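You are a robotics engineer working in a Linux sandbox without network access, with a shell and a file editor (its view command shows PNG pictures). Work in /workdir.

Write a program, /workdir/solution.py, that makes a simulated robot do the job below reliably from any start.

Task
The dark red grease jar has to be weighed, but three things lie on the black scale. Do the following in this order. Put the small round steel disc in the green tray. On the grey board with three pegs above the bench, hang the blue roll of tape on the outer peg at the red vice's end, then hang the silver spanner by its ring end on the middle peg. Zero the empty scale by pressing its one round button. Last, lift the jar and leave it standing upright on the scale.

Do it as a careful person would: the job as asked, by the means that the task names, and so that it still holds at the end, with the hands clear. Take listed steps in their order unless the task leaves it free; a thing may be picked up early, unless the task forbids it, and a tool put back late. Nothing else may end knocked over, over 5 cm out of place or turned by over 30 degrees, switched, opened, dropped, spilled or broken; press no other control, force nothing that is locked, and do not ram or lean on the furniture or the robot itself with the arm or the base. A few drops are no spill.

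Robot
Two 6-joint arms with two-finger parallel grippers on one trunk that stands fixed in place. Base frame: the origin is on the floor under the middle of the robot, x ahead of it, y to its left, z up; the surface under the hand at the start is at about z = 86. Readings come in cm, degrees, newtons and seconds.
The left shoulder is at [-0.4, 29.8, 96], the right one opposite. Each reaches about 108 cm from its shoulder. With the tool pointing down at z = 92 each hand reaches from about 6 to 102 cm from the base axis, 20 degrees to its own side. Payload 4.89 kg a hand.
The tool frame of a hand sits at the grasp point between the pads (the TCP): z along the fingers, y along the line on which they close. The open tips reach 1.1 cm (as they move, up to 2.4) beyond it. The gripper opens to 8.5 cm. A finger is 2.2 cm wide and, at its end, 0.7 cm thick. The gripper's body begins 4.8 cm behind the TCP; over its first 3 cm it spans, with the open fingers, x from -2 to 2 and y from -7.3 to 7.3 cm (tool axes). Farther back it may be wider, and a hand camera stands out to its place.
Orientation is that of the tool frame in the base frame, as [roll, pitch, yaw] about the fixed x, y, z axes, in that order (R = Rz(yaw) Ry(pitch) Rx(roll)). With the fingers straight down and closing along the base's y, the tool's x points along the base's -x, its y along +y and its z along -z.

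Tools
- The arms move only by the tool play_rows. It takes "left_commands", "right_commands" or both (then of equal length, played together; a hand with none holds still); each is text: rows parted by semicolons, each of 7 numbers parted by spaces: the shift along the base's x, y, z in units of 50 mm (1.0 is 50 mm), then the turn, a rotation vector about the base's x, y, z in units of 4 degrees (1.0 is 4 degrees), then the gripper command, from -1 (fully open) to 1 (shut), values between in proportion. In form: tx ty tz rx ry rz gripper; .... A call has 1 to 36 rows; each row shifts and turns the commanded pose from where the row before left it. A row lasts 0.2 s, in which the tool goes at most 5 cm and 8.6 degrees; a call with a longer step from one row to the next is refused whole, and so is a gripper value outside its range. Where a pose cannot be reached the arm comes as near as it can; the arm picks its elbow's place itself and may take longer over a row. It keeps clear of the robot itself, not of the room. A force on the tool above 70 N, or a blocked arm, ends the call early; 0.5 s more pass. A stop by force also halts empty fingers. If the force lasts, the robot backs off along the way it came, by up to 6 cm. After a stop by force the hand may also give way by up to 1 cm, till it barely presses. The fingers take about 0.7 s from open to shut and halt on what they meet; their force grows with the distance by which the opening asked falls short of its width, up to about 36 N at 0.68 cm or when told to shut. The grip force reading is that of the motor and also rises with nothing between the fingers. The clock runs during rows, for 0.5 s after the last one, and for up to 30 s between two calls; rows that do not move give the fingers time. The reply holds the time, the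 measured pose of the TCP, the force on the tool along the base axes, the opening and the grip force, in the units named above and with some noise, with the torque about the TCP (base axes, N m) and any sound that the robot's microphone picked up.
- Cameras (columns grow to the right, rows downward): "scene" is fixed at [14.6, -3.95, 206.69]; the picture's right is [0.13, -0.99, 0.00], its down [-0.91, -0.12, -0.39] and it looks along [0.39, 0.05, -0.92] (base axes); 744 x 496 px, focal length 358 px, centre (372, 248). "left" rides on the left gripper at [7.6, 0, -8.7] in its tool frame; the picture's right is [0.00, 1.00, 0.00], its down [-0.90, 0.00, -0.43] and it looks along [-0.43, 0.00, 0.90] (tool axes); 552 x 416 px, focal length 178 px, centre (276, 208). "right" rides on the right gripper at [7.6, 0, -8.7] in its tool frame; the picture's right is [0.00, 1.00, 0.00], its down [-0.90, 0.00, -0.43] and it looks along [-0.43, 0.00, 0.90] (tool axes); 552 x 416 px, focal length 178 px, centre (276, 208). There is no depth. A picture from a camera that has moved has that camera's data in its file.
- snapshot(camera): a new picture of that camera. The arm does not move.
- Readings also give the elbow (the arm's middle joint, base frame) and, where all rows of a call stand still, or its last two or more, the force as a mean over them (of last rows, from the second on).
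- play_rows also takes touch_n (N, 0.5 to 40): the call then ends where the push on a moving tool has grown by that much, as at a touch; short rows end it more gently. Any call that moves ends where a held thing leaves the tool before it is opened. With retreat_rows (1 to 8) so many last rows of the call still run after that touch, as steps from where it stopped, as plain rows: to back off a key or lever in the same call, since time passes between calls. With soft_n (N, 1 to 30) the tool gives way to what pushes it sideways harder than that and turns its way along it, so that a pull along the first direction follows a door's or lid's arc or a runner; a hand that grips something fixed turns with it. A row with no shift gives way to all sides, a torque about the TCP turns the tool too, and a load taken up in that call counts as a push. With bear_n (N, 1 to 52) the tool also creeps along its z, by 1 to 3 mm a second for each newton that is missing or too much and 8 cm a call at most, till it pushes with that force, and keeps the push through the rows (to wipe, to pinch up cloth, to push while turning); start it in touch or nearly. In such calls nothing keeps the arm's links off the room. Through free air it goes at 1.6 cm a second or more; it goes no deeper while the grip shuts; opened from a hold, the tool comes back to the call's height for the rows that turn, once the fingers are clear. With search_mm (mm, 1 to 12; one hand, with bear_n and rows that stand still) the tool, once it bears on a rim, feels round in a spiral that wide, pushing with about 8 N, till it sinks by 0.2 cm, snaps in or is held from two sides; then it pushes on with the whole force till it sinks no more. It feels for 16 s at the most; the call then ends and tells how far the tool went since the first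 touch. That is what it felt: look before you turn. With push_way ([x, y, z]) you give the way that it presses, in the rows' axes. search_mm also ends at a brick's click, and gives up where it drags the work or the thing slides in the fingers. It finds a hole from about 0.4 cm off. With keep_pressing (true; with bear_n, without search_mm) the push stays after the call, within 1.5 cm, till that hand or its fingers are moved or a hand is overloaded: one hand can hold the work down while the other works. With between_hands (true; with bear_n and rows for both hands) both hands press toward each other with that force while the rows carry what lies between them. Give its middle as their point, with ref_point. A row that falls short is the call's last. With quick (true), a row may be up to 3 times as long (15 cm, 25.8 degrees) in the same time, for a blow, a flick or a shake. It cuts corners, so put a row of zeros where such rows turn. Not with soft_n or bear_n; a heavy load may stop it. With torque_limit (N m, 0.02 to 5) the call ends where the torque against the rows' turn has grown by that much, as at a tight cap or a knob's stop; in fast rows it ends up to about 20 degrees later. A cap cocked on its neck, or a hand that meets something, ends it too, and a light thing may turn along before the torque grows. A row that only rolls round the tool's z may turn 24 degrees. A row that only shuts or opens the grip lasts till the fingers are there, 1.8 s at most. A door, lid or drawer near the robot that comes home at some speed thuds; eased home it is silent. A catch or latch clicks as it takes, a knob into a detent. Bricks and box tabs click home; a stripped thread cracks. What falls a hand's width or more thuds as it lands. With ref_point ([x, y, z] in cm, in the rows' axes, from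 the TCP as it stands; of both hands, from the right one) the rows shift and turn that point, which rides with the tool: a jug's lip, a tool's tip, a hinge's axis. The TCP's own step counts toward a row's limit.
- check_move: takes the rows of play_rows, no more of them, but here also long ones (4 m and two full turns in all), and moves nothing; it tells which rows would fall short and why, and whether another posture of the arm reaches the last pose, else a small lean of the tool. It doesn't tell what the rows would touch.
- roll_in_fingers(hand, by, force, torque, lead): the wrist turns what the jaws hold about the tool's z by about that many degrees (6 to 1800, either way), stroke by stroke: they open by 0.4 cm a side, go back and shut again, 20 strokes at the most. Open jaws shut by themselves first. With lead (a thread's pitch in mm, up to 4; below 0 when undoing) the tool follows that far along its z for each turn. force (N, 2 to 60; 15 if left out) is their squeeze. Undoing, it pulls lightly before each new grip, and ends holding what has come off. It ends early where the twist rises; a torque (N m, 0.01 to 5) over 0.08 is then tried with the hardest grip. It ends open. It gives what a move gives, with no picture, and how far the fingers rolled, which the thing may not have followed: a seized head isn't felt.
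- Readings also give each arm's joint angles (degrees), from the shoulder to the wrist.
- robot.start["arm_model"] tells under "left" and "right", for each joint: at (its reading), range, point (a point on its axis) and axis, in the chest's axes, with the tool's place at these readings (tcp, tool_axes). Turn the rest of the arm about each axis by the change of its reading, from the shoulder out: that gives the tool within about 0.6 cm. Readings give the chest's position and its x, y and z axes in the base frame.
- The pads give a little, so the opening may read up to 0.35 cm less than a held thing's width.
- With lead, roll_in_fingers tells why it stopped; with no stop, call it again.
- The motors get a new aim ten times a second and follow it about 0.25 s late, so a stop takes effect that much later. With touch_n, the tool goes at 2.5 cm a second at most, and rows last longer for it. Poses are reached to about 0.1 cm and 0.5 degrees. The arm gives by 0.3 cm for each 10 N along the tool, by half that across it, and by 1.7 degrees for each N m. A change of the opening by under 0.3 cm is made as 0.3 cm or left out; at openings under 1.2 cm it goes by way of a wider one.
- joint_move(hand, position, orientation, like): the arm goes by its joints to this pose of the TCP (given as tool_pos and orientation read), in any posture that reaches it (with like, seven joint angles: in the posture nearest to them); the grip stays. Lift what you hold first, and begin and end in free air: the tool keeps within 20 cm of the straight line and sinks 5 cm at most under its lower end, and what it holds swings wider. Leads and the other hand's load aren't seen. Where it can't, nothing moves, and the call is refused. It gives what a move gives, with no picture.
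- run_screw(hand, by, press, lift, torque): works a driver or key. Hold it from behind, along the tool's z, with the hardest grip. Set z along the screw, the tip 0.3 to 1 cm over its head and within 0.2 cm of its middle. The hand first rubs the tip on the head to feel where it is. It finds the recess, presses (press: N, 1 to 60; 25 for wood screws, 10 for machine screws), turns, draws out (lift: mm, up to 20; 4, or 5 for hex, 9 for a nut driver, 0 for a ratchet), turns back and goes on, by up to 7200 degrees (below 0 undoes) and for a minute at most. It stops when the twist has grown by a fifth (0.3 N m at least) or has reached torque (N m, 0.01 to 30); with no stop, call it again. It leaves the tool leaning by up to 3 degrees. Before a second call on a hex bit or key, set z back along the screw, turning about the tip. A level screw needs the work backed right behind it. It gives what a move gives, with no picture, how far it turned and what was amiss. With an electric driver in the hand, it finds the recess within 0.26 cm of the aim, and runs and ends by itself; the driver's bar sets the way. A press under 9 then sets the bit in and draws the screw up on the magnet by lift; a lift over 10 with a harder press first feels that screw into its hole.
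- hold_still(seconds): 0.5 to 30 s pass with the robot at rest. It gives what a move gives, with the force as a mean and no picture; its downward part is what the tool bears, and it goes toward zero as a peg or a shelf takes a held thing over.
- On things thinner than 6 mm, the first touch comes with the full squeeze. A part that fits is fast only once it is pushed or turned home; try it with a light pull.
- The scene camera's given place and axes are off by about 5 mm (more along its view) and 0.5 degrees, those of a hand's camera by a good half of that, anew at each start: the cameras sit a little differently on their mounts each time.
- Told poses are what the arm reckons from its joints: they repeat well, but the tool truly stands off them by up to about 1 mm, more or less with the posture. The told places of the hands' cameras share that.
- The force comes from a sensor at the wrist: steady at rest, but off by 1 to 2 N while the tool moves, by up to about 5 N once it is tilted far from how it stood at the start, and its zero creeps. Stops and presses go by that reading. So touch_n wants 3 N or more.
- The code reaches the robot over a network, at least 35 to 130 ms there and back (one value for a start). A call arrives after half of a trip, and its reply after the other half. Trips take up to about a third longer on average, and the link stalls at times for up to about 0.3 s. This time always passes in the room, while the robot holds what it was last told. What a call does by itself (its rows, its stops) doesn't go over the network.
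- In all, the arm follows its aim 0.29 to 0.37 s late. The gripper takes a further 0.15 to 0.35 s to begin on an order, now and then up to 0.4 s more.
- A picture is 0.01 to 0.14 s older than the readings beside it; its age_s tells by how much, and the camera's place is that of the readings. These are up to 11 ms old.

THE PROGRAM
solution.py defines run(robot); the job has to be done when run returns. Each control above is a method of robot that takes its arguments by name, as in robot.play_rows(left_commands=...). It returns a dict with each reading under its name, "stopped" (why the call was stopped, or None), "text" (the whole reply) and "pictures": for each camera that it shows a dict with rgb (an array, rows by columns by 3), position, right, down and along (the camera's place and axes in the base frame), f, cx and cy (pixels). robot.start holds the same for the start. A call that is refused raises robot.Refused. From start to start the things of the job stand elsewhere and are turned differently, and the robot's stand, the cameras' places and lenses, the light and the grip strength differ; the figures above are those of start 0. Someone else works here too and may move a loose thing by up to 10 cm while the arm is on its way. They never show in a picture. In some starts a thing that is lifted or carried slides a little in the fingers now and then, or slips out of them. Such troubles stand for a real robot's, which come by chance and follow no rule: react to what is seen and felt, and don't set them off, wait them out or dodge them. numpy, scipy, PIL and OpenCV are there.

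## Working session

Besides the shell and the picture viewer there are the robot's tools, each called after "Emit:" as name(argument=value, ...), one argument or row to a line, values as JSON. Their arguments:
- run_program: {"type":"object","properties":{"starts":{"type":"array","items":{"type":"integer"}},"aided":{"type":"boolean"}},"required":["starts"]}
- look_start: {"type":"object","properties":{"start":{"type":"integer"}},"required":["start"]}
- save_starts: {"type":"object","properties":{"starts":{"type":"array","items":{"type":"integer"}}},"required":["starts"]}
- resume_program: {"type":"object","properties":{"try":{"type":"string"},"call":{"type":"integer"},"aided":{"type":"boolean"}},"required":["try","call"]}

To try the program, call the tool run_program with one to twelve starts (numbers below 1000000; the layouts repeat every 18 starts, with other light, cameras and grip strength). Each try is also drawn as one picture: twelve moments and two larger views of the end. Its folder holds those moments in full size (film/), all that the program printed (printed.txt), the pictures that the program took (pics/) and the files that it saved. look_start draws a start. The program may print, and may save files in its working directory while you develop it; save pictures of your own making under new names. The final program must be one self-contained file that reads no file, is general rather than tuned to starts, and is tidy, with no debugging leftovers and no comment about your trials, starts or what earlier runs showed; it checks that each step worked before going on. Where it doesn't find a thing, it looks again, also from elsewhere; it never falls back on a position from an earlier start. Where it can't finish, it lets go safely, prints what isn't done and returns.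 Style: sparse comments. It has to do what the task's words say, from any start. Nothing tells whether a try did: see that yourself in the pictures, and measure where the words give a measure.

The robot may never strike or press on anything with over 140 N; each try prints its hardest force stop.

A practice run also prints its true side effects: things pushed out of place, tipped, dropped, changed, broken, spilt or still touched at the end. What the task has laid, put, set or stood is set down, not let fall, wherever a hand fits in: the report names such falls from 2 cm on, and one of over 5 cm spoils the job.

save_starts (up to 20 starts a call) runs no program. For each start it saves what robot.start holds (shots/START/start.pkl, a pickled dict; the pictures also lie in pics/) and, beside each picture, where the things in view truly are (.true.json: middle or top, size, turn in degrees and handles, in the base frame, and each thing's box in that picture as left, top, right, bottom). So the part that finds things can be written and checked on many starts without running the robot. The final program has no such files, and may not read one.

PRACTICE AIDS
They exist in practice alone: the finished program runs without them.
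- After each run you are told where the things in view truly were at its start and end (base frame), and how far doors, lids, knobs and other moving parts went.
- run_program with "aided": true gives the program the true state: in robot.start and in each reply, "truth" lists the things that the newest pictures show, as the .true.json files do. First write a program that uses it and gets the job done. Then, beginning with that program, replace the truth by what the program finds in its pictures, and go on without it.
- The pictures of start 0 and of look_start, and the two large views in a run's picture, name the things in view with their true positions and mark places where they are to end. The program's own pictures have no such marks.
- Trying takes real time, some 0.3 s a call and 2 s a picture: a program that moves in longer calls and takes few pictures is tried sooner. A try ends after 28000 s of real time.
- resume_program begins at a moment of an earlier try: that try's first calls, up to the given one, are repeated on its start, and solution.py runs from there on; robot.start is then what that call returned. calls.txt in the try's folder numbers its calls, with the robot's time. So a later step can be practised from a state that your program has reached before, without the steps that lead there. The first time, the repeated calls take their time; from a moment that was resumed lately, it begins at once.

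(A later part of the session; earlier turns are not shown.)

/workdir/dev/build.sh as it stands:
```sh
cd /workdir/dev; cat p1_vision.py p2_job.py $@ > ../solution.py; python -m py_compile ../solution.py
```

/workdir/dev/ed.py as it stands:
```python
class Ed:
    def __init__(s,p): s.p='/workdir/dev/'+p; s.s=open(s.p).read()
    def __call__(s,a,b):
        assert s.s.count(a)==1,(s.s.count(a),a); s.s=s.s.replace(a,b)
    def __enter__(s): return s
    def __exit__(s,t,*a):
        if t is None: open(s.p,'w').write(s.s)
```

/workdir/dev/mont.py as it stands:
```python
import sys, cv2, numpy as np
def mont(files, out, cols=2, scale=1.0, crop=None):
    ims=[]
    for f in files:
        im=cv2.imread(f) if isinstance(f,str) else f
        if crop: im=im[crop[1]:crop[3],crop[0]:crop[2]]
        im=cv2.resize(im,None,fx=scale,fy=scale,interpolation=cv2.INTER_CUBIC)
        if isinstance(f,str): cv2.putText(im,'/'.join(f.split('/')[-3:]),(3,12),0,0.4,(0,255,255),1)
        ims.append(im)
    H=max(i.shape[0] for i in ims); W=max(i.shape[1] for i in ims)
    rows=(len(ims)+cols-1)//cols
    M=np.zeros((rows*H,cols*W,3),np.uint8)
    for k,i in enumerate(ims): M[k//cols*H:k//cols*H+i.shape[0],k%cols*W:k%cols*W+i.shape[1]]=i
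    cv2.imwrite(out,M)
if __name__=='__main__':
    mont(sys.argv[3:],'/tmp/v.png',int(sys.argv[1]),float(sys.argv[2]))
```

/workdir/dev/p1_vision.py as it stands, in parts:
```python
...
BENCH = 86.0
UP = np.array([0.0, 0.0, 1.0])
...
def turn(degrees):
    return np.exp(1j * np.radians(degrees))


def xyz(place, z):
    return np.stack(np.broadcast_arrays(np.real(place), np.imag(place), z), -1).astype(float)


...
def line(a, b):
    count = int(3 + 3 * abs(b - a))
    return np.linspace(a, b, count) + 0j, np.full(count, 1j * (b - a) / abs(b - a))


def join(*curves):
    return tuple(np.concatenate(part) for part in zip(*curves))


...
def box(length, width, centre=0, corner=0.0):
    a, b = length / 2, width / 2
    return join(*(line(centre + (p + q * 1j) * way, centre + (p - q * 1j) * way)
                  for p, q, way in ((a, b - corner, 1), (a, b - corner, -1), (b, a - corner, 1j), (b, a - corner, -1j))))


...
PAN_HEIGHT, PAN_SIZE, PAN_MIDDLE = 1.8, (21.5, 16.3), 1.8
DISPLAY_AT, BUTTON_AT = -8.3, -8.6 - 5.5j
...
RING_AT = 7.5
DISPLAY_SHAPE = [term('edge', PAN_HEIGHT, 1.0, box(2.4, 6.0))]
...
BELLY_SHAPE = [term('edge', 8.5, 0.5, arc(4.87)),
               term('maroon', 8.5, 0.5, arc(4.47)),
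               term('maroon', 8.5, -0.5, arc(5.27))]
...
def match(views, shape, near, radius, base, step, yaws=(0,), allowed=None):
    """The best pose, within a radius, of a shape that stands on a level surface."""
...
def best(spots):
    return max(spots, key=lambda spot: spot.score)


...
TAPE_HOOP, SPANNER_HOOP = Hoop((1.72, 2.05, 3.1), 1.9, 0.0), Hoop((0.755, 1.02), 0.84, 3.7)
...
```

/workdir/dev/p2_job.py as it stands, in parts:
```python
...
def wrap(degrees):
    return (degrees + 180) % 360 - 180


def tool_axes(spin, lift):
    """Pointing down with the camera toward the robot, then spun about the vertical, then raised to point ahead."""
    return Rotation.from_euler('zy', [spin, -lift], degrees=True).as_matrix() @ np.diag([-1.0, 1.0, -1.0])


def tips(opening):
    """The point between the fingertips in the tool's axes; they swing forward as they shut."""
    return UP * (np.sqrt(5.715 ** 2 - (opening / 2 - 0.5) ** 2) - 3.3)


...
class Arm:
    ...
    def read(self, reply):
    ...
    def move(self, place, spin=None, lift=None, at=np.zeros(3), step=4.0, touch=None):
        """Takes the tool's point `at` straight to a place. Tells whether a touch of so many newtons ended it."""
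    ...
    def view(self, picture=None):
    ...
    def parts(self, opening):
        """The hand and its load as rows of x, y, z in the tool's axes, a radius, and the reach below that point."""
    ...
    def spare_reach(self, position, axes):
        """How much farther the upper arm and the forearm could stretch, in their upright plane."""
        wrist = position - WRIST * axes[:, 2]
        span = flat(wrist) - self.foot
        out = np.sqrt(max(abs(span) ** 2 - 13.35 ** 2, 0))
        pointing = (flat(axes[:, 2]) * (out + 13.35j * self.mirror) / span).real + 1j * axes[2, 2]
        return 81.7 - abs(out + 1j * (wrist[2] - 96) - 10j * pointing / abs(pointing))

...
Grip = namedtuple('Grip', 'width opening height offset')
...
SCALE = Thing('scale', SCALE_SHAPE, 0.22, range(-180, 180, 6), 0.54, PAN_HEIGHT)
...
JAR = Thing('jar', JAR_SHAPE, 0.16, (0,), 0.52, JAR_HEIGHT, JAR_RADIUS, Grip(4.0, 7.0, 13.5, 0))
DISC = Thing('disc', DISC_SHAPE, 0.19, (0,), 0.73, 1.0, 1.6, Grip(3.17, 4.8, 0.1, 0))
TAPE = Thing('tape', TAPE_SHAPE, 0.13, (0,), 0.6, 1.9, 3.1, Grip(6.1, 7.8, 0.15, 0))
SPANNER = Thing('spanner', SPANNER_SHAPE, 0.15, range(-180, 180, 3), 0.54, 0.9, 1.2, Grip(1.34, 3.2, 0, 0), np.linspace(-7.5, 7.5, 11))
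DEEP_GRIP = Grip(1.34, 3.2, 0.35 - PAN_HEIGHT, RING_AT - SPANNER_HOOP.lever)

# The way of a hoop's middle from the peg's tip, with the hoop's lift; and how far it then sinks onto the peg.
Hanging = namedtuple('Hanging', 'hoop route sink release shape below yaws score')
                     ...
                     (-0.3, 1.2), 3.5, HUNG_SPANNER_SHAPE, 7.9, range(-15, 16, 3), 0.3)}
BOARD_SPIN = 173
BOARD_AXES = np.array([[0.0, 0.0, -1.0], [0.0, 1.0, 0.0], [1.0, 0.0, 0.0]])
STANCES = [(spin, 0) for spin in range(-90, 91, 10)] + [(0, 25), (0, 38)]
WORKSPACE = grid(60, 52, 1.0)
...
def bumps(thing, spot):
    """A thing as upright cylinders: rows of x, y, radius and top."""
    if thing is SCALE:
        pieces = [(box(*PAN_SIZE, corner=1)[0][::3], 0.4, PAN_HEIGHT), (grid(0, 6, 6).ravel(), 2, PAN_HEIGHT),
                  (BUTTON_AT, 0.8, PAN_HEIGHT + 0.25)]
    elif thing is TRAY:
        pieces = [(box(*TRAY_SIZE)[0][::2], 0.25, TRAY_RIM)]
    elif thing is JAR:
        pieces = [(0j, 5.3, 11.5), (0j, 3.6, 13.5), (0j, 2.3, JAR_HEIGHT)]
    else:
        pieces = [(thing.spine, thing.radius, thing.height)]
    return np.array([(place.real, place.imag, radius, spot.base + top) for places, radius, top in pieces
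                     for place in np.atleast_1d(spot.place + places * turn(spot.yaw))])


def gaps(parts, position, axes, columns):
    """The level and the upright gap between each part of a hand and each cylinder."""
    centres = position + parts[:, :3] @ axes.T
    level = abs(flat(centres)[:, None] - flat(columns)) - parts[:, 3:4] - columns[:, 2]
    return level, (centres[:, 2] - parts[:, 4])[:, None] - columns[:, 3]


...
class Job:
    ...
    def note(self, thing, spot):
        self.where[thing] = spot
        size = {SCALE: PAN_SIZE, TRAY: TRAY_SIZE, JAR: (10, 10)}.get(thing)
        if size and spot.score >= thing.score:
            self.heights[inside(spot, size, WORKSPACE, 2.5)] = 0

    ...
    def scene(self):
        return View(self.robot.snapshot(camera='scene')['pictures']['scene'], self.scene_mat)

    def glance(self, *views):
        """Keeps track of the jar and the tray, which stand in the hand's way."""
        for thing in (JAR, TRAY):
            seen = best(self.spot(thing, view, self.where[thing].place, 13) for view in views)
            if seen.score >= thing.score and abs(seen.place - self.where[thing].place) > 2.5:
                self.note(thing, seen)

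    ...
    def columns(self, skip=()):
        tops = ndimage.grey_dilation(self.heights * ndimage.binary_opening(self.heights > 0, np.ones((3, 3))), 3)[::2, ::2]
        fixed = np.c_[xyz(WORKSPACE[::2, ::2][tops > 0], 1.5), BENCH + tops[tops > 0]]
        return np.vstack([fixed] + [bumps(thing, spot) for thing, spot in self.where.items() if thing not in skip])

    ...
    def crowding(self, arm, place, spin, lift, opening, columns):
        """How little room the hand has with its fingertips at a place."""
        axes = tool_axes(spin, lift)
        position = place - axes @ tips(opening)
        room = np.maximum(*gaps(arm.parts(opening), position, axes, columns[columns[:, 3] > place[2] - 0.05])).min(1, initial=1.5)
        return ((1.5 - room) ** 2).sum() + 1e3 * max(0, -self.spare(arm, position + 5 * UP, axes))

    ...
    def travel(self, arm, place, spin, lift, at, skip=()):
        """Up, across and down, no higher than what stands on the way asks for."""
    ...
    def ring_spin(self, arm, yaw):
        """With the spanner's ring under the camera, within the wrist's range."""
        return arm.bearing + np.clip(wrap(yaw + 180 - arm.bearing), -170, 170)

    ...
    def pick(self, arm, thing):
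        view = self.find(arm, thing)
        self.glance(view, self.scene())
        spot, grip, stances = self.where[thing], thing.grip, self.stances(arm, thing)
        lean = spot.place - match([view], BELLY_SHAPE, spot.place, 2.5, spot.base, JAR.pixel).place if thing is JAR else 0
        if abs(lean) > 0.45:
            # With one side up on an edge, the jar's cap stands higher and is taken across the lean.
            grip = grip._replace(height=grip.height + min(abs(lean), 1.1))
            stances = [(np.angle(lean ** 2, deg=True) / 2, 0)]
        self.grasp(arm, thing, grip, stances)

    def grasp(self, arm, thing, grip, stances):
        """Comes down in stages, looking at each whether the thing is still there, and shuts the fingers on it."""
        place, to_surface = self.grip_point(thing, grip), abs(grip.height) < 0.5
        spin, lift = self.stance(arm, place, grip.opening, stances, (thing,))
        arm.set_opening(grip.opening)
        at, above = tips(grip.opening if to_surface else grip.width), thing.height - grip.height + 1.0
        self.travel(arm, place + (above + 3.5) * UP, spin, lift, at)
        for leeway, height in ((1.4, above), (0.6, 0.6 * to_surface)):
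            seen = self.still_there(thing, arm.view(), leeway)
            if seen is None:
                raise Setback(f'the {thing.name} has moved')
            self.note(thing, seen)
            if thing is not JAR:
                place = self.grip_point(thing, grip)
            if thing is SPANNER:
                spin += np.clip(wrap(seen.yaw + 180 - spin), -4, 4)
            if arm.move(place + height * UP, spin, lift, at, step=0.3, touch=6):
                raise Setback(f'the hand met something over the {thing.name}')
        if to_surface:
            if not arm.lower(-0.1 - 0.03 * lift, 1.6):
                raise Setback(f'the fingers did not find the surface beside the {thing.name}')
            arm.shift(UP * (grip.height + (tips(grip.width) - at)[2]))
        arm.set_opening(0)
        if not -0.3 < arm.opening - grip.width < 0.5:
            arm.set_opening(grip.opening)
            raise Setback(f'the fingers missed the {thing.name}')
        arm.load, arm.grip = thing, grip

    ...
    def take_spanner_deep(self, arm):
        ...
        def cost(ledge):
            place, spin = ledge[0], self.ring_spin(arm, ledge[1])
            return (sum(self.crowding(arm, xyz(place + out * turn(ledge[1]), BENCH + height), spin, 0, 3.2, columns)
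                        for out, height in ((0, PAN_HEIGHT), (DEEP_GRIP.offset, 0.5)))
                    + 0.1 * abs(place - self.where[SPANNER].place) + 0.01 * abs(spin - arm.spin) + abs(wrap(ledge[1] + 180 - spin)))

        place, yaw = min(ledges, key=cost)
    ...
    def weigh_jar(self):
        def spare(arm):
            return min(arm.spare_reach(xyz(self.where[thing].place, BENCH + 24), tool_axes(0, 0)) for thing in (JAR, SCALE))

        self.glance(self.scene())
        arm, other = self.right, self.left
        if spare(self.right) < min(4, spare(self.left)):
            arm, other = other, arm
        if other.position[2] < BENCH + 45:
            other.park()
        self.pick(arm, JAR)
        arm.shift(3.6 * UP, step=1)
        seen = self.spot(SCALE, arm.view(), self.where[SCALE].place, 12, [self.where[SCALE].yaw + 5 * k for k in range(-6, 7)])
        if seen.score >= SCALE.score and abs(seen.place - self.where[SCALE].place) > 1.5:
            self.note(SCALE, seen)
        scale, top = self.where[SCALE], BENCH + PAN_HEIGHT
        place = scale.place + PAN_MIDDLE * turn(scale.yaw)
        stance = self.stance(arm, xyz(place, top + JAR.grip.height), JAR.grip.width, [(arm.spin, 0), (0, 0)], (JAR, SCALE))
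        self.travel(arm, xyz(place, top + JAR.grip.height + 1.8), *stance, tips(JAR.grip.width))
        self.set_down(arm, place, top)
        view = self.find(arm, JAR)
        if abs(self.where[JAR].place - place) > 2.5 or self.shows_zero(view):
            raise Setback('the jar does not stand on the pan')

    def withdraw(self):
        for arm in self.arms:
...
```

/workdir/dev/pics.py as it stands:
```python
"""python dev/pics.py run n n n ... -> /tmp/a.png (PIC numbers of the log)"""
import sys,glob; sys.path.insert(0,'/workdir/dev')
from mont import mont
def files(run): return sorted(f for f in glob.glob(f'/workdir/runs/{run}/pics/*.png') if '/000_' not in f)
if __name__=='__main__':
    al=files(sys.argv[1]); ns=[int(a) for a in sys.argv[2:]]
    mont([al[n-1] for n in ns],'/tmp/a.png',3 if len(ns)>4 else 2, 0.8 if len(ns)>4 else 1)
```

```bash
cd /workdir; grep -n "jar" runs/021_start62/log.txt | tail -22 | cut -c1-140; echo; grep -n "jar" runs/021_start51/log.txt | tail -32 | cut -c1-140; echo; grep -B12 -A6 "out of reach" runs/021_start62/log.txt | cut -c1-150; python dev/pics.py 021_start61 13 25
```

```text
250:160 244.5 spot jar -> [0.78 (50.08 15.00) 0 86.00] 
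255:163 250.7 spot jar -> [0.83 (50.56 15.37) 0 86.00] 
256:163 250.7 note jar [0.83 (50.56 15.37) 0 86.00] -> None 
258:164 250.7 spot jar -> [0.83 (50.55 15.38) 0 86.00] 
259:164 250.7 spot jar -> [0.33 (56.78 15.53) 0 86.00] 
268:168 256.1 still_there jar -> [0.67 (51.22 15.44) 0 86.00] 
269:168 256.1 note jar [0.67 (51.22 15.44) 0 86.00] -> None 
272:170 259.3 still_there jar -> None 
273:170 259.3 grasp RAISED Setback('the jar has moved')
276:172 260.9 spot jar -> [0.69 (48.01 7.81) 0 86.00] 
277:172 260.9 note jar [0.69 (48.01 7.81) 0 86.00] -> None 
282:175 264.6 spot jar -> [0.81 (48.61 8.25) 0 86.00] 
283:175 264.6 note jar [0.81 (48.61 8.25) 0 86.00] -> None 
285:176 264.6 spot jar -> [0.82 (48.59 8.27) 0 86.00] 
286:176 264.6 spot jar -> [0.46 (51.12 8.26) 0 86.00] 
295:179 267.6 still_there jar -> [0.66 (49.26 8.34) 0 86.00] 
296:179 267.6 note jar [0.66 (49.26 8.34) 0 86.00] -> None 
299:181 270.8 still_there jar -> [0.69 (48.93 8.26) 0 86.00] 
300:181 270.8 note jar [0.69 (48.93 8.26) 0 86.00] -> None 
303:183 275.5 grasp right jar -> None 
317:193 290.3 spot jar -> [0.78 (58.72 -9.35) 0 87.80] 
318:193 290.3 note jar [0.78 (58.72 -9.35) 0 87.80] -> None 

253:162 256.0 spot jar -> [0.81 (48.04 19.15) 0 86.00] 
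254:162 256.0 note jar [0.81 (48.04 19.15) 0 86.00] -> None 
256:163 256.0 spot jar -> [0.81 (48.05 19.14) 0 86.00] 
257:163 256.0 spot jar -> [0.11 (42.16 21.16) 0 86.00] 
266:167 260.8 still_there jar -> [0.68 (48.22 19.14) 0 86.00] 
267:167 260.8 note jar [0.68 (48.22 19.14) 0 86.00] -> None 
270:169 264.0 still_there jar -> [0.65 (47.89 19.19) 0 86.00] 
271:169 264.0 note jar [0.65 (47.89 19.19) 0 86.00] -> None 
274:171 269.0 grasp right jar -> None 
276:172 270.6 move RAISED Slip('the jar slipped out of the fingers')
280:175 274.3 spot jar -> [0.47 (47.34 19.62) 0 86.00] 
285:178 276.8 spot jar -> [0.82 (47.70 19.44) 0 86.00] 
286:178 276.8 note jar [0.82 (47.70 19.44) 0 86.00] -> None 
288:179 276.8 spot jar -> [0.82 (47.71 19.43) 0 86.00] 
289:179 276.8 spot jar -> [0.12 (42.44 21.12) 0 86.00] 
298:182 279.8 still_there jar -> [0.68 (47.16 19.04) 0 86.00] 
299:182 279.8 note jar [0.68 (47.16 19.04) 0 86.00] -> None 
302:184 283.1 still_there jar -> None 
303:184 283.1 grasp RAISED Setback('the jar has moved')
306:186 284.7 spot jar -> [0.20 (46.76 16.14) 0 86.00] 
311:189 287.4 spot jar -> [0.79 (41.62 15.91) 0 86.00] 
314:191 288.7 spot jar -> [0.82 (41.47 15.88) 0 86.00] 
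315:191 288.7 note jar [0.82 (41.47 15.88) 0 86.00] -> None 
317:192 288.7 spot jar -> [0.82 (41.46 15.87) 0 86.00] 
318:192 288.7 spot jar -> [0.15 (47.34 18.90) 0 86.00] 
327:195 291.8 still_there jar -> [0.68 (41.80 15.89) 0 86.00] 
328:195 291.8 note jar [0.68 (41.80 15.89) 0 86.00] -> None 
331:197 295.1 still_there jar -> [0.65 (41.39 15.94) 0 86.00] 
332:197 295.1 note jar [0.65 (41.39 15.94) 0 86.00] -> None 
335:199 299.9 grasp right jar -> None 
349:209 314.4 spot jar -> [0.81 (49.61 -9.99) 0 87.80] 
350:209 314.4 note jar [0.81 (49.61 -9.99) 0 87.80] -> None 

128 197.2 move [92.35 3.79 134.41] -> False pos [90.13 4.45 131.48] sp 173 li 62 F [ 0.7  0.6 -0.5] op 1.24
129 197.2 PIC 33 right
129 197.2 track_hoop -> [0.65 [3.80 0.18 0.30] 4] 
130 198.5 move [92.35 3.79 134.41] -> False pos [90.35 4.46 131.25] sp 173 li 62 F [ 0.5  0.5 -0.9] op 1.24
131 199.8 move [92.80 3.79 134.09] t12 -> False pos [90.90 4.37 130.87] sp 173 li 64 F [ 0.3  0.4 -0.7] op 1.24
132 201.1 move [93.24 3.79 133.77] t12 -> False pos [91.33 4.44 130.54] sp 173 li 64 F [ 0.4  0.5 -0.1] op 1.24
133 202.3 move [93.69 3.79 133.46] t12 -> False pos [91.90 4.40 130.12] sp 173 li 66 F [ 0.3  0.5 -0.5] op 1.24
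134 203.7 move [94.14 3.79 133.14] t12 -> False pos [92.36 4.44 129.79] sp 173 li 67 F [ 0.7  0.5 -0.6] op 1.24
135 205.0 move [94.53 3.79 132.89] t12 -> False pos [92.81 4.48 129.61] sp 173 li 68 F [ 0.9  0.9 -0.3] op 1.24
136 206.3 move [94.92 3.79 132.64] t12 -> False pos [93.40 4.36 129.20] sp 173 li 71 F [ 0.5  0.6 -0.2] op 1.24
137 207.8 move [95.57 3.79 132.59] t12 -> False pos [94.54 4.41 128.96] sp 173 li 78 F [ 0.4  1.  -0.2] op 1.24
138 208.9 move [95.97 3.79 132.59] t12 -> False pos [95.09 4.36 128.93] sp 173 li 86 F [0.1 0.7 0.1] op 1.24
139 210.0 TEXT None ['right hand out of reach, approached as far as the arm can: row 2 (row 2: joint 3 at its end (1 is at the shoulder); short by 0.3
139 210.0 move [96.37 3.79 132.59] t12 -> False pos [95.28 4.38 128.74] sp 173 li 86 F [0.5 0.5 0. ] op 1.24
140 210.0 PIC 34 right
140 210.0 seated [0.62 [3.76 0.19 0.33] 4]
141 211.8 move [95.28 4.38 127.54] t3 -> True pos [95.20 4.32 128.57] sp 173 li 86 F [0.5 1.  0.7] op 1.24
141 211.8 lower -0.30 1.20 -> True 
141 211.8 thread -> True 
```

View /tmp/a.png

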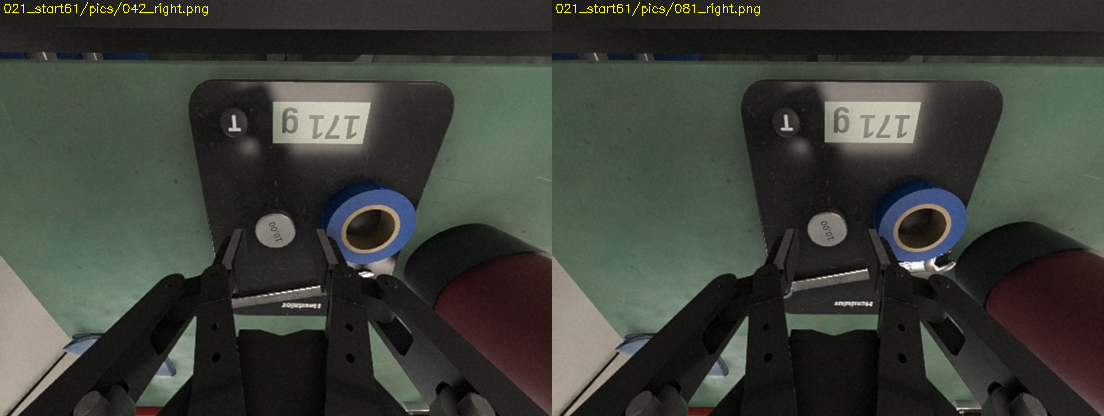

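```bash
cd /workdir/dev; python - <<'E'
from ed import Ed
with Ed('p2_job.py') as rep:
    rep("""        self.glance(view, self.scene())
        spot, grip, stances = self.where[thing], thing.grip, self.stances(arm, thing)
""", """        self.glance(view, self.scene())
        for neighbour in NEIGHBOURS.get(thing, ()):
            seen = self.spot(neighbour, view, self.where[SCALE].place, 13)
            if seen.score >= neighbour.score:
                self.note(neighbour, seen)
        spot, grip, stances = self.where[thing], thing.grip, self.stances(arm, thing)
""")
    rep("""DEEP_GRIP = Grip(1.34, 3.2, 0.35 - PAN_HEIGHT, RING_AT - SPANNER_HOOP.lever)
""", """DEEP_GRIP = Grip(1.34, 3.2, 0.35 - PAN_HEIGHT, RING_AT - SPANNER_HOOP.lever)
NEIGHBOURS = {DISC: (TAPE, SPANNER), TAPE: (SPANNER,)}
""")
E
cd ..; sh dev/build.sh; awk 'length > 120 {print FILENAME": "FNR": "length}' dev/p1_vision.py dev/p2_job.py; python -m pyflakes solution.py 2>&1 | head; python - <<'E'
import ast,re
s=open('/workdir/solution.py').read(); t=ast.parse(s)
names=set()
for n in ast.walk(t):
    if isinstance(n,(ast.FunctionDef,ast.ClassDef)): names.add(n.name)
    if isinstance(n,ast.Name) and isinstance(n.ctx,ast.Store): names.add(n.id)
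    if isinstance(n,ast.Attribute) and isinstance(n.ctx,ast.Store): names.add(n.attr)
print([n for n in names if len(re.findall(r'\b'+n+r'\b',s))<2])
for k in ('mat','grey','blue','tan','maroon','green','red','board'): print(k, s.count(f"'{k}'"), end='; ')
E
awk 'length > 120 {print FNR": "$0}' dev/p1_vision.py dev/p2_job.py
```

```text
dev/p1_vision.py: 60: 121
dev/p1_vision.py: 323: 121
dev/p2_job.py: 134: 129
dev/p2_job.py: 172: 135
dev/p2_job.py: 237: 126
dev/p2_job.py: 311: 126
dev/p2_job.py: 337: 123
dev/p2_job.py: 349: 130
dev/p2_job.py: 375: 138
dev/p2_job.py: 412: 124
dev/p2_job.py: 422: 122
dev/p2_job.py: 488: 132
dev/p2_job.py: 531: 130
dev/p2_job.py: 612: 128
dev/p2_job.py: 635: 128
dev/p2_job.py: 671: 124
dev/p2_job.py: 681: 127
dev/p2_job.py: 686: 123
python3.13: No module named pyflakes
['run']
mat 4; grey 5; blue 4; tan 2; maroon 7; green 2; red 2; board 2; 60:                   for p, q, way in ((a, b - corner, 1), (a, b - corner, -1), (b, a - corner, 1j), (b, a - corner, -1j))))
323:     panel = match([view], DISPLAY_SHAPE, scale.place + DISPLAY_AT * turn(scale.yaw), 1.5, scale.base, 0.08, (scale.yaw,))
134:         parts = [(0, 0, -9, 4.2, 4.2), (0, 0, -15, 4.5, 4.5), (0, 0, -24, 7, 7), (8.2, 0, -9.5, 2, 2), (-4.5, 0, -9.5, 1.5, 1.5)]
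172: SPANNER = Thing('spanner', SPANNER_SHAPE, 0.15, range(-180, 180, 3), 0.54, 0.9, 1.2, Grip(1.34, 3.2, 0, 0), np.linspace(-7.5, 7.5, 11))
237:         for x, y, z, lift in ((60, -24, 138, 60), (60, 4, 138, 60), (62, -18, 130, 80), (62, 16, 130, 80), (56, -6, 146, 70)):
311:         hint = best(match([self.scene()], thing.shape, 58, 52, base, 0.3, thing.yaws) for base in (BENCH, BENCH + PAN_HEIGHT))
337:         tops = ndimage.grey_dilation(self.heights * ndimage.binary_opening(self.heights > 0, np.ones((3, 3))), 3)[::2, ::2]
349:         room = np.maximum(*gaps(arm.parts(opening), position, axes, columns[columns[:, 3] > place[2] - 0.05])).min(1, initial=1.5)
375:             arm.move([min(place[0], self.front - 22), place[1], BENCH + 28 - (tool_axes(spin, lift) @ (tips(0) - at))[2]], spin, lift, at)
412:         return [(self.ring_spin(arm, self.where[thing].yaw), lift) for lift in (0, 15, 25)] if thing is SPANNER else STANCES
422:         lean = spot.place - match([view], BELLY_SHAPE, spot.place, 2.5, spot.base, JAR.pixel).place if thing is JAR else 0
488:                     + 0.1 * abs(place - self.where[SPANNER].place) + 0.01 * abs(spin - arm.spin) + abs(wrap(ledge[1] + 180 - spin)))
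531:             self.travel(arm, place + 9 * UP, *self.stance(arm, place, DISC.grip.opening, STANCES, (DISC,)), tips(DISC.grip.width))
612:         poses = np.vstack([np.linspace(a, b, 2 + int(np.linalg.norm((b - a)[:3]) / 0.7))[1:] for a, b in zip(route, route[1:])])
635:         return any(match([view], way.shape, -way.below, 2.5, -depth, 0.12, way.yaws).score > way.score for depth in (4.5, 3, 6))
671:             return min(arm.spare_reach(xyz(self.where[thing].place, BENCH + 24), tool_axes(0, 0)) for thing in (JAR, SCALE))
681:         seen = self.spot(SCALE, arm.view(), self.where[SCALE].place, 12, [self.where[SCALE].yaw + 5 * k for k in range(-6, 7)])
686:         stance = self.stance(arm, xyz(place, top + JAR.grip.height), JAR.grip.width, [(arm.spin, 0), (0, 0)], (JAR, SCALE))
```

```bash
cd /workdir/dev; cp p1_vision.py p1_vision_v2.py; cp p2_job.py p2_job_v2.py; python - <<'E'
from ed import Ed
with Ed('p1_vision.py') as rep:
    rep("""    a, b = length / 2, width / 2
    return join(*(line(centre + (p + q * 1j) * way, centre + (p - q * 1j) * way)
                  for p, q, way in ((a, b - corner, 1), (a, b - corner, -1), (b, a - corner, 1j), (b, a - corner, -1j))))
""", """    a, b = length / 2, width / 2
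    sides = (a, b - corner, 1), (a, b - corner, -1), (b, a - corner, 1j), (b, a - corner, -1j)
    return join(*(line(centre + (p + q * 1j) * way, centre + (p - q * 1j) * way) for p, q, way in sides))
""")
    rep("""    panel = match([view], DISPLAY_SHAPE, scale.place + DISPLAY_AT * turn(scale.yaw), 1.5, scale.base, 0.08, (scale.yaw,))
""", """    expected = scale.place + DISPLAY_AT * turn(scale.yaw)
    panel = match([view], DISPLAY_SHAPE, expected, 1.5, scale.base, 0.08, (scale.yaw,))
""")
with Ed('p2_job.py') as rep:
    rep("""        parts = [(0, 0, -9, 4.2, 4.2), (0, 0, -15, 4.5, 4.5), (0, 0, -24, 7, 7), (8.2, 0, -9.5, 2, 2), (-4.5, 0, -9.5, 1.5, 1.5)]
""", """        parts = [(0, 0, -9, 4.2, 4.2), (0, 0, -15, 4.5, 4.5), (0, 0, -24, 7, 7),
                 (8.2, 0, -9.5, 2, 2), (-4.5, 0, -9.5, 1.5, 1.5)]
""")
    rep("""0.54, 0.9, 1.2, Grip(1.34, 3.2, 0, 0), np.linspace(-7.5, 7.5, 11))
""", """0.54, 0.9, 1.2, Grip(1.34, 3.2, 0, 0),
                np.linspace(-7.5, 7.5, 11))
""")
    rep("""        for x, y, z, lift in ((60, -24, 138, 60), (60, 4, 138, 60), (62, -18, 130, 80), (62, 16, 130, 80), (56, -6, 146, 70)):
            arm.move([x, y, z], BOARD_SPIN, lift)
""", """        for *place, lift in BOARD_VIEWS:
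            arm.move(place, BOARD_SPIN, lift)
""")
    rep("""BOARD_SPIN = 173
""", """BOARD_SPIN = 173
BOARD_VIEWS = (60, -24, 138, 60), (60, 4, 138, 60), (62, -18, 130, 80), (62, 16, 130, 80), (56, -6, 146, 70)
""")
    rep("""        hint = best(match([self.scene()], thing.shape, 58, 52, base, 0.3, thing.yaws) for base in (BENCH, BENCH + PAN_HEIGHT))
""", """        views = [self.scene()]
        hint = best(match(views, thing.shape, 58, 52, base, 0.3, thing.yaws) for base in (BENCH, BENCH + PAN_HEIGHT))
""")
    rep("""        tops = ndimage.grey_dilation(self.heights * ndimage.binary_opening(self.heights > 0, np.ones((3, 3))), 3)[::2, ::2]
""", """        solid = ndimage.binary_opening(self.heights > 0, np.ones((3, 3)))
        tops = ndimage.grey_dilation(self.heights * solid, 3)[::2, ::2]
""")
    rep("""        room = np.maximum(*gaps(arm.parts(opening), position, axes, columns[columns[:, 3] > place[2] - 0.05])).min(1, initial=1.5)
""", """        taller = columns[columns[:, 3] > place[2] - 0.05]
        room = np.maximum(*gaps(arm.parts(opening), position, axes, taller)).min(1, initial=1.5)
""")
    rep("""            arm.move([min(place[0], self.front - 22), place[1], BENCH + 28 - (tool_axes(spin, lift) @ (tips(0) - at))[2]], spin, lift, at)
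""", """            height = BENCH + 28 - (tool_axes(spin, lift) @ (tips(0) - at))[2]
            arm.move([min(place[0], self.front - 22), place[1], height], spin, lift, at)
""")
    rep("""        return [(self.ring_spin(arm, self.where[thing].yaw), lift) for lift in (0, 15, 25)] if thing is SPANNER else STANCES
""", """        if thing is SPANNER:
            return [(self.ring_spin(arm, self.where[thing].yaw), lift) for lift in (0, 15, 25)]
        return STANCES
""")
    rep("""        lean = spot.place - match([view], BELLY_SHAPE, spot.place, 2.5, spot.base, JAR.pixel).place if thing is JAR else 0
        if abs(lean) > 0.45:
            # With one side up on an edge, the jar's cap stands higher and is taken across the lean.
            grip = grip._replace(height=grip.height + min(abs(lean), 1.1))
            stances = [(np.angle(lean ** 2, deg=True) / 2, 0)]
""", """        if thing is JAR:
            lean = spot.place - match([view], BELLY_SHAPE, spot.place, 2.5, spot.base, JAR.pixel).place
            if abs(lean) > 0.45:
                # With one side up on an edge, the jar's cap stands higher and is taken across the lean.
                grip = grip._replace(height=grip.height + min(abs(lean), 1.1))
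                stances = [(np.angle(lean ** 2, deg=True) / 2, 0)]
""")
    rep("""            return (sum(self.crowding(arm, xyz(place + out * turn(ledge[1]), BENCH + height), spin, 0, 3.2, columns)
                        for out, height in ((0, PAN_HEIGHT), (DEEP_GRIP.offset, 0.5)))
                    + 0.1 * abs(place - self.where[SPANNER].place) + 0.01 * abs(spin - arm.spin) + abs(wrap(ledge[1] + 180 - spin)))
""", """            grips = xyz(place, BENCH + PAN_HEIGHT), xyz(place + DEEP_GRIP.offset * turn(ledge[1]), BENCH + 0.5)
            return (sum(self.crowding(arm, grip, spin, 0, DEEP_GRIP.opening, columns) for grip in grips)
                    + 0.1 * abs(place - self.where[SPANNER].place) + 0.01 * abs(spin - arm.spin)
                    + abs(wrap(ledge[1] + 180 - spin)))
""")
    rep("""            self.travel(arm, place + 9 * UP, *self.stance(arm, place, DISC.grip.opening, STANCES, (DISC,)), tips(DISC.grip.width))
""", """            stance = self.stance(arm, place, DISC.grip.opening, STANCES, (DISC,))
            self.travel(arm, place + 9 * UP, *stance, tips(DISC.grip.width))
""")
    rep("""        poses = np.vstack([np.linspace(a, b, 2 + int(np.linalg.norm((b - a)[:3]) / 0.7))[1:] for a, b in zip(route, route[1:])])
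""", """        poses = np.vstack([np.linspace(a, b, 2 + int(np.linalg.norm((b - a)[:3]) / 0.7))[1:]
                           for a, b in zip(route, route[1:])])
""")
    rep("""        return any(match([view], way.shape, -way.below, 2.5, -depth, 0.12, way.yaws).score > way.score for depth in (4.5, 3, 6))
""", """        return any(match([view], way.shape, -way.below, 2.5, -depth, 0.12, way.yaws).score > way.score
                   for depth in (4.5, 3, 6))
""")
    rep("""            return min(arm.spare_reach(xyz(self.where[thing].place, BENCH + 24), tool_axes(0, 0)) for thing in (JAR, SCALE))
""", """            return min(arm.spare_reach(xyz(self.where[thing].place, BENCH + 24), tool_axes(0, 0))
                       for thing in (JAR, SCALE))
""")
    rep("""        seen = self.spot(SCALE, arm.view(), self.where[SCALE].place, 12, [self.where[SCALE].yaw + 5 * k for k in range(-6, 7)])
        if seen.score >= SCALE.score and abs(seen.place - self.where[SCALE].place) > 1.5:
            self.note(SCALE, seen)
        scale, top = self.where[SCALE], BENCH + PAN_HEIGHT
        place = scale.place + PAN_MIDDLE * turn(scale.yaw)
        stance = self.stance(arm, xyz(place, top + JAR.grip.height), JAR.grip.width, [(arm.spin, 0), (0, 0)], (JAR, SCALE))
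        self.travel(arm, xyz(place, top + JAR.grip.height + 1.8), *stance, tips(JAR.grip.width))
""", """        scale, top = self.where[SCALE], BENCH + PAN_HEIGHT
        seen = self.spot(SCALE, arm.view(), scale.place, 12, [scale.yaw + 5 * k for k in range(-6, 7)])
        if seen.score >= SCALE.score and abs(seen.place - scale.place) > 1.5:
            scale = seen
            self.note(SCALE, seen)
        place = scale.place + PAN_MIDDLE * turn(scale.yaw)
        cap = xyz(place, top + JAR.grip.height)
        stance = self.stance(arm, cap, JAR.grip.width, [(arm.spin, 0), (0, 0)], (JAR, SCALE))
        self.travel(arm, cap + 1.8 * UP, *stance, tips(JAR.grip.width))
""")
E
cd ..; sh dev/build.sh p3_log.py; awk 'length > 120 {print FILENAME": "FNR": "length}' dev/p1_vision.py dev/p2_job.py; grep -n "#" dev/p1_vision.py dev/p2_job.py | cut -c1-170
```

```text
dev/p1_vision.py:15:# Log of red/green and blue/green relative to the bench mat, and the spread allowed in each.
dev/p1_vision.py:21:# ---------------------------------------------------------------- shapes (points in a plane are complex numbers)
dev/p1_vision.py:124:# ---------------------------------------------------------------- seeing
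dev/p1_vision.py:277:# A peg, from the end of its upturned tip.
dev/p2_job.py:3:# ---------------------------------------------------------------- the arms
dev/p2_job.py:156:# ---------------------------------------------------------------- the things
dev/p2_job.py:158:# The fingertips' height over the thing's underside, and their offset along it from its middle.
dev/p2_job.py:178:# The way of a hoop's middle from the peg's tip, with the hoop's lift; and how far it then sinks onto the peg.
dev/p2_job.py:221:# ---------------------------------------------------------------- the job
dev/p2_job.py:232:    # ------------------------------------------------------------ knowing the room
dev/p2_job.py:338:    # ------------------------------------------------------------ getting about
dev/p2_job.py:408:    # ------------------------------------------------------------ picking up and setting down
dev/p2_job.py:434:                # With one side up on an edge, the jar's cap stands higher and is taken across the lean.
dev/p2_job.py:530:    # ------------------------------------------------------------ the steps
```

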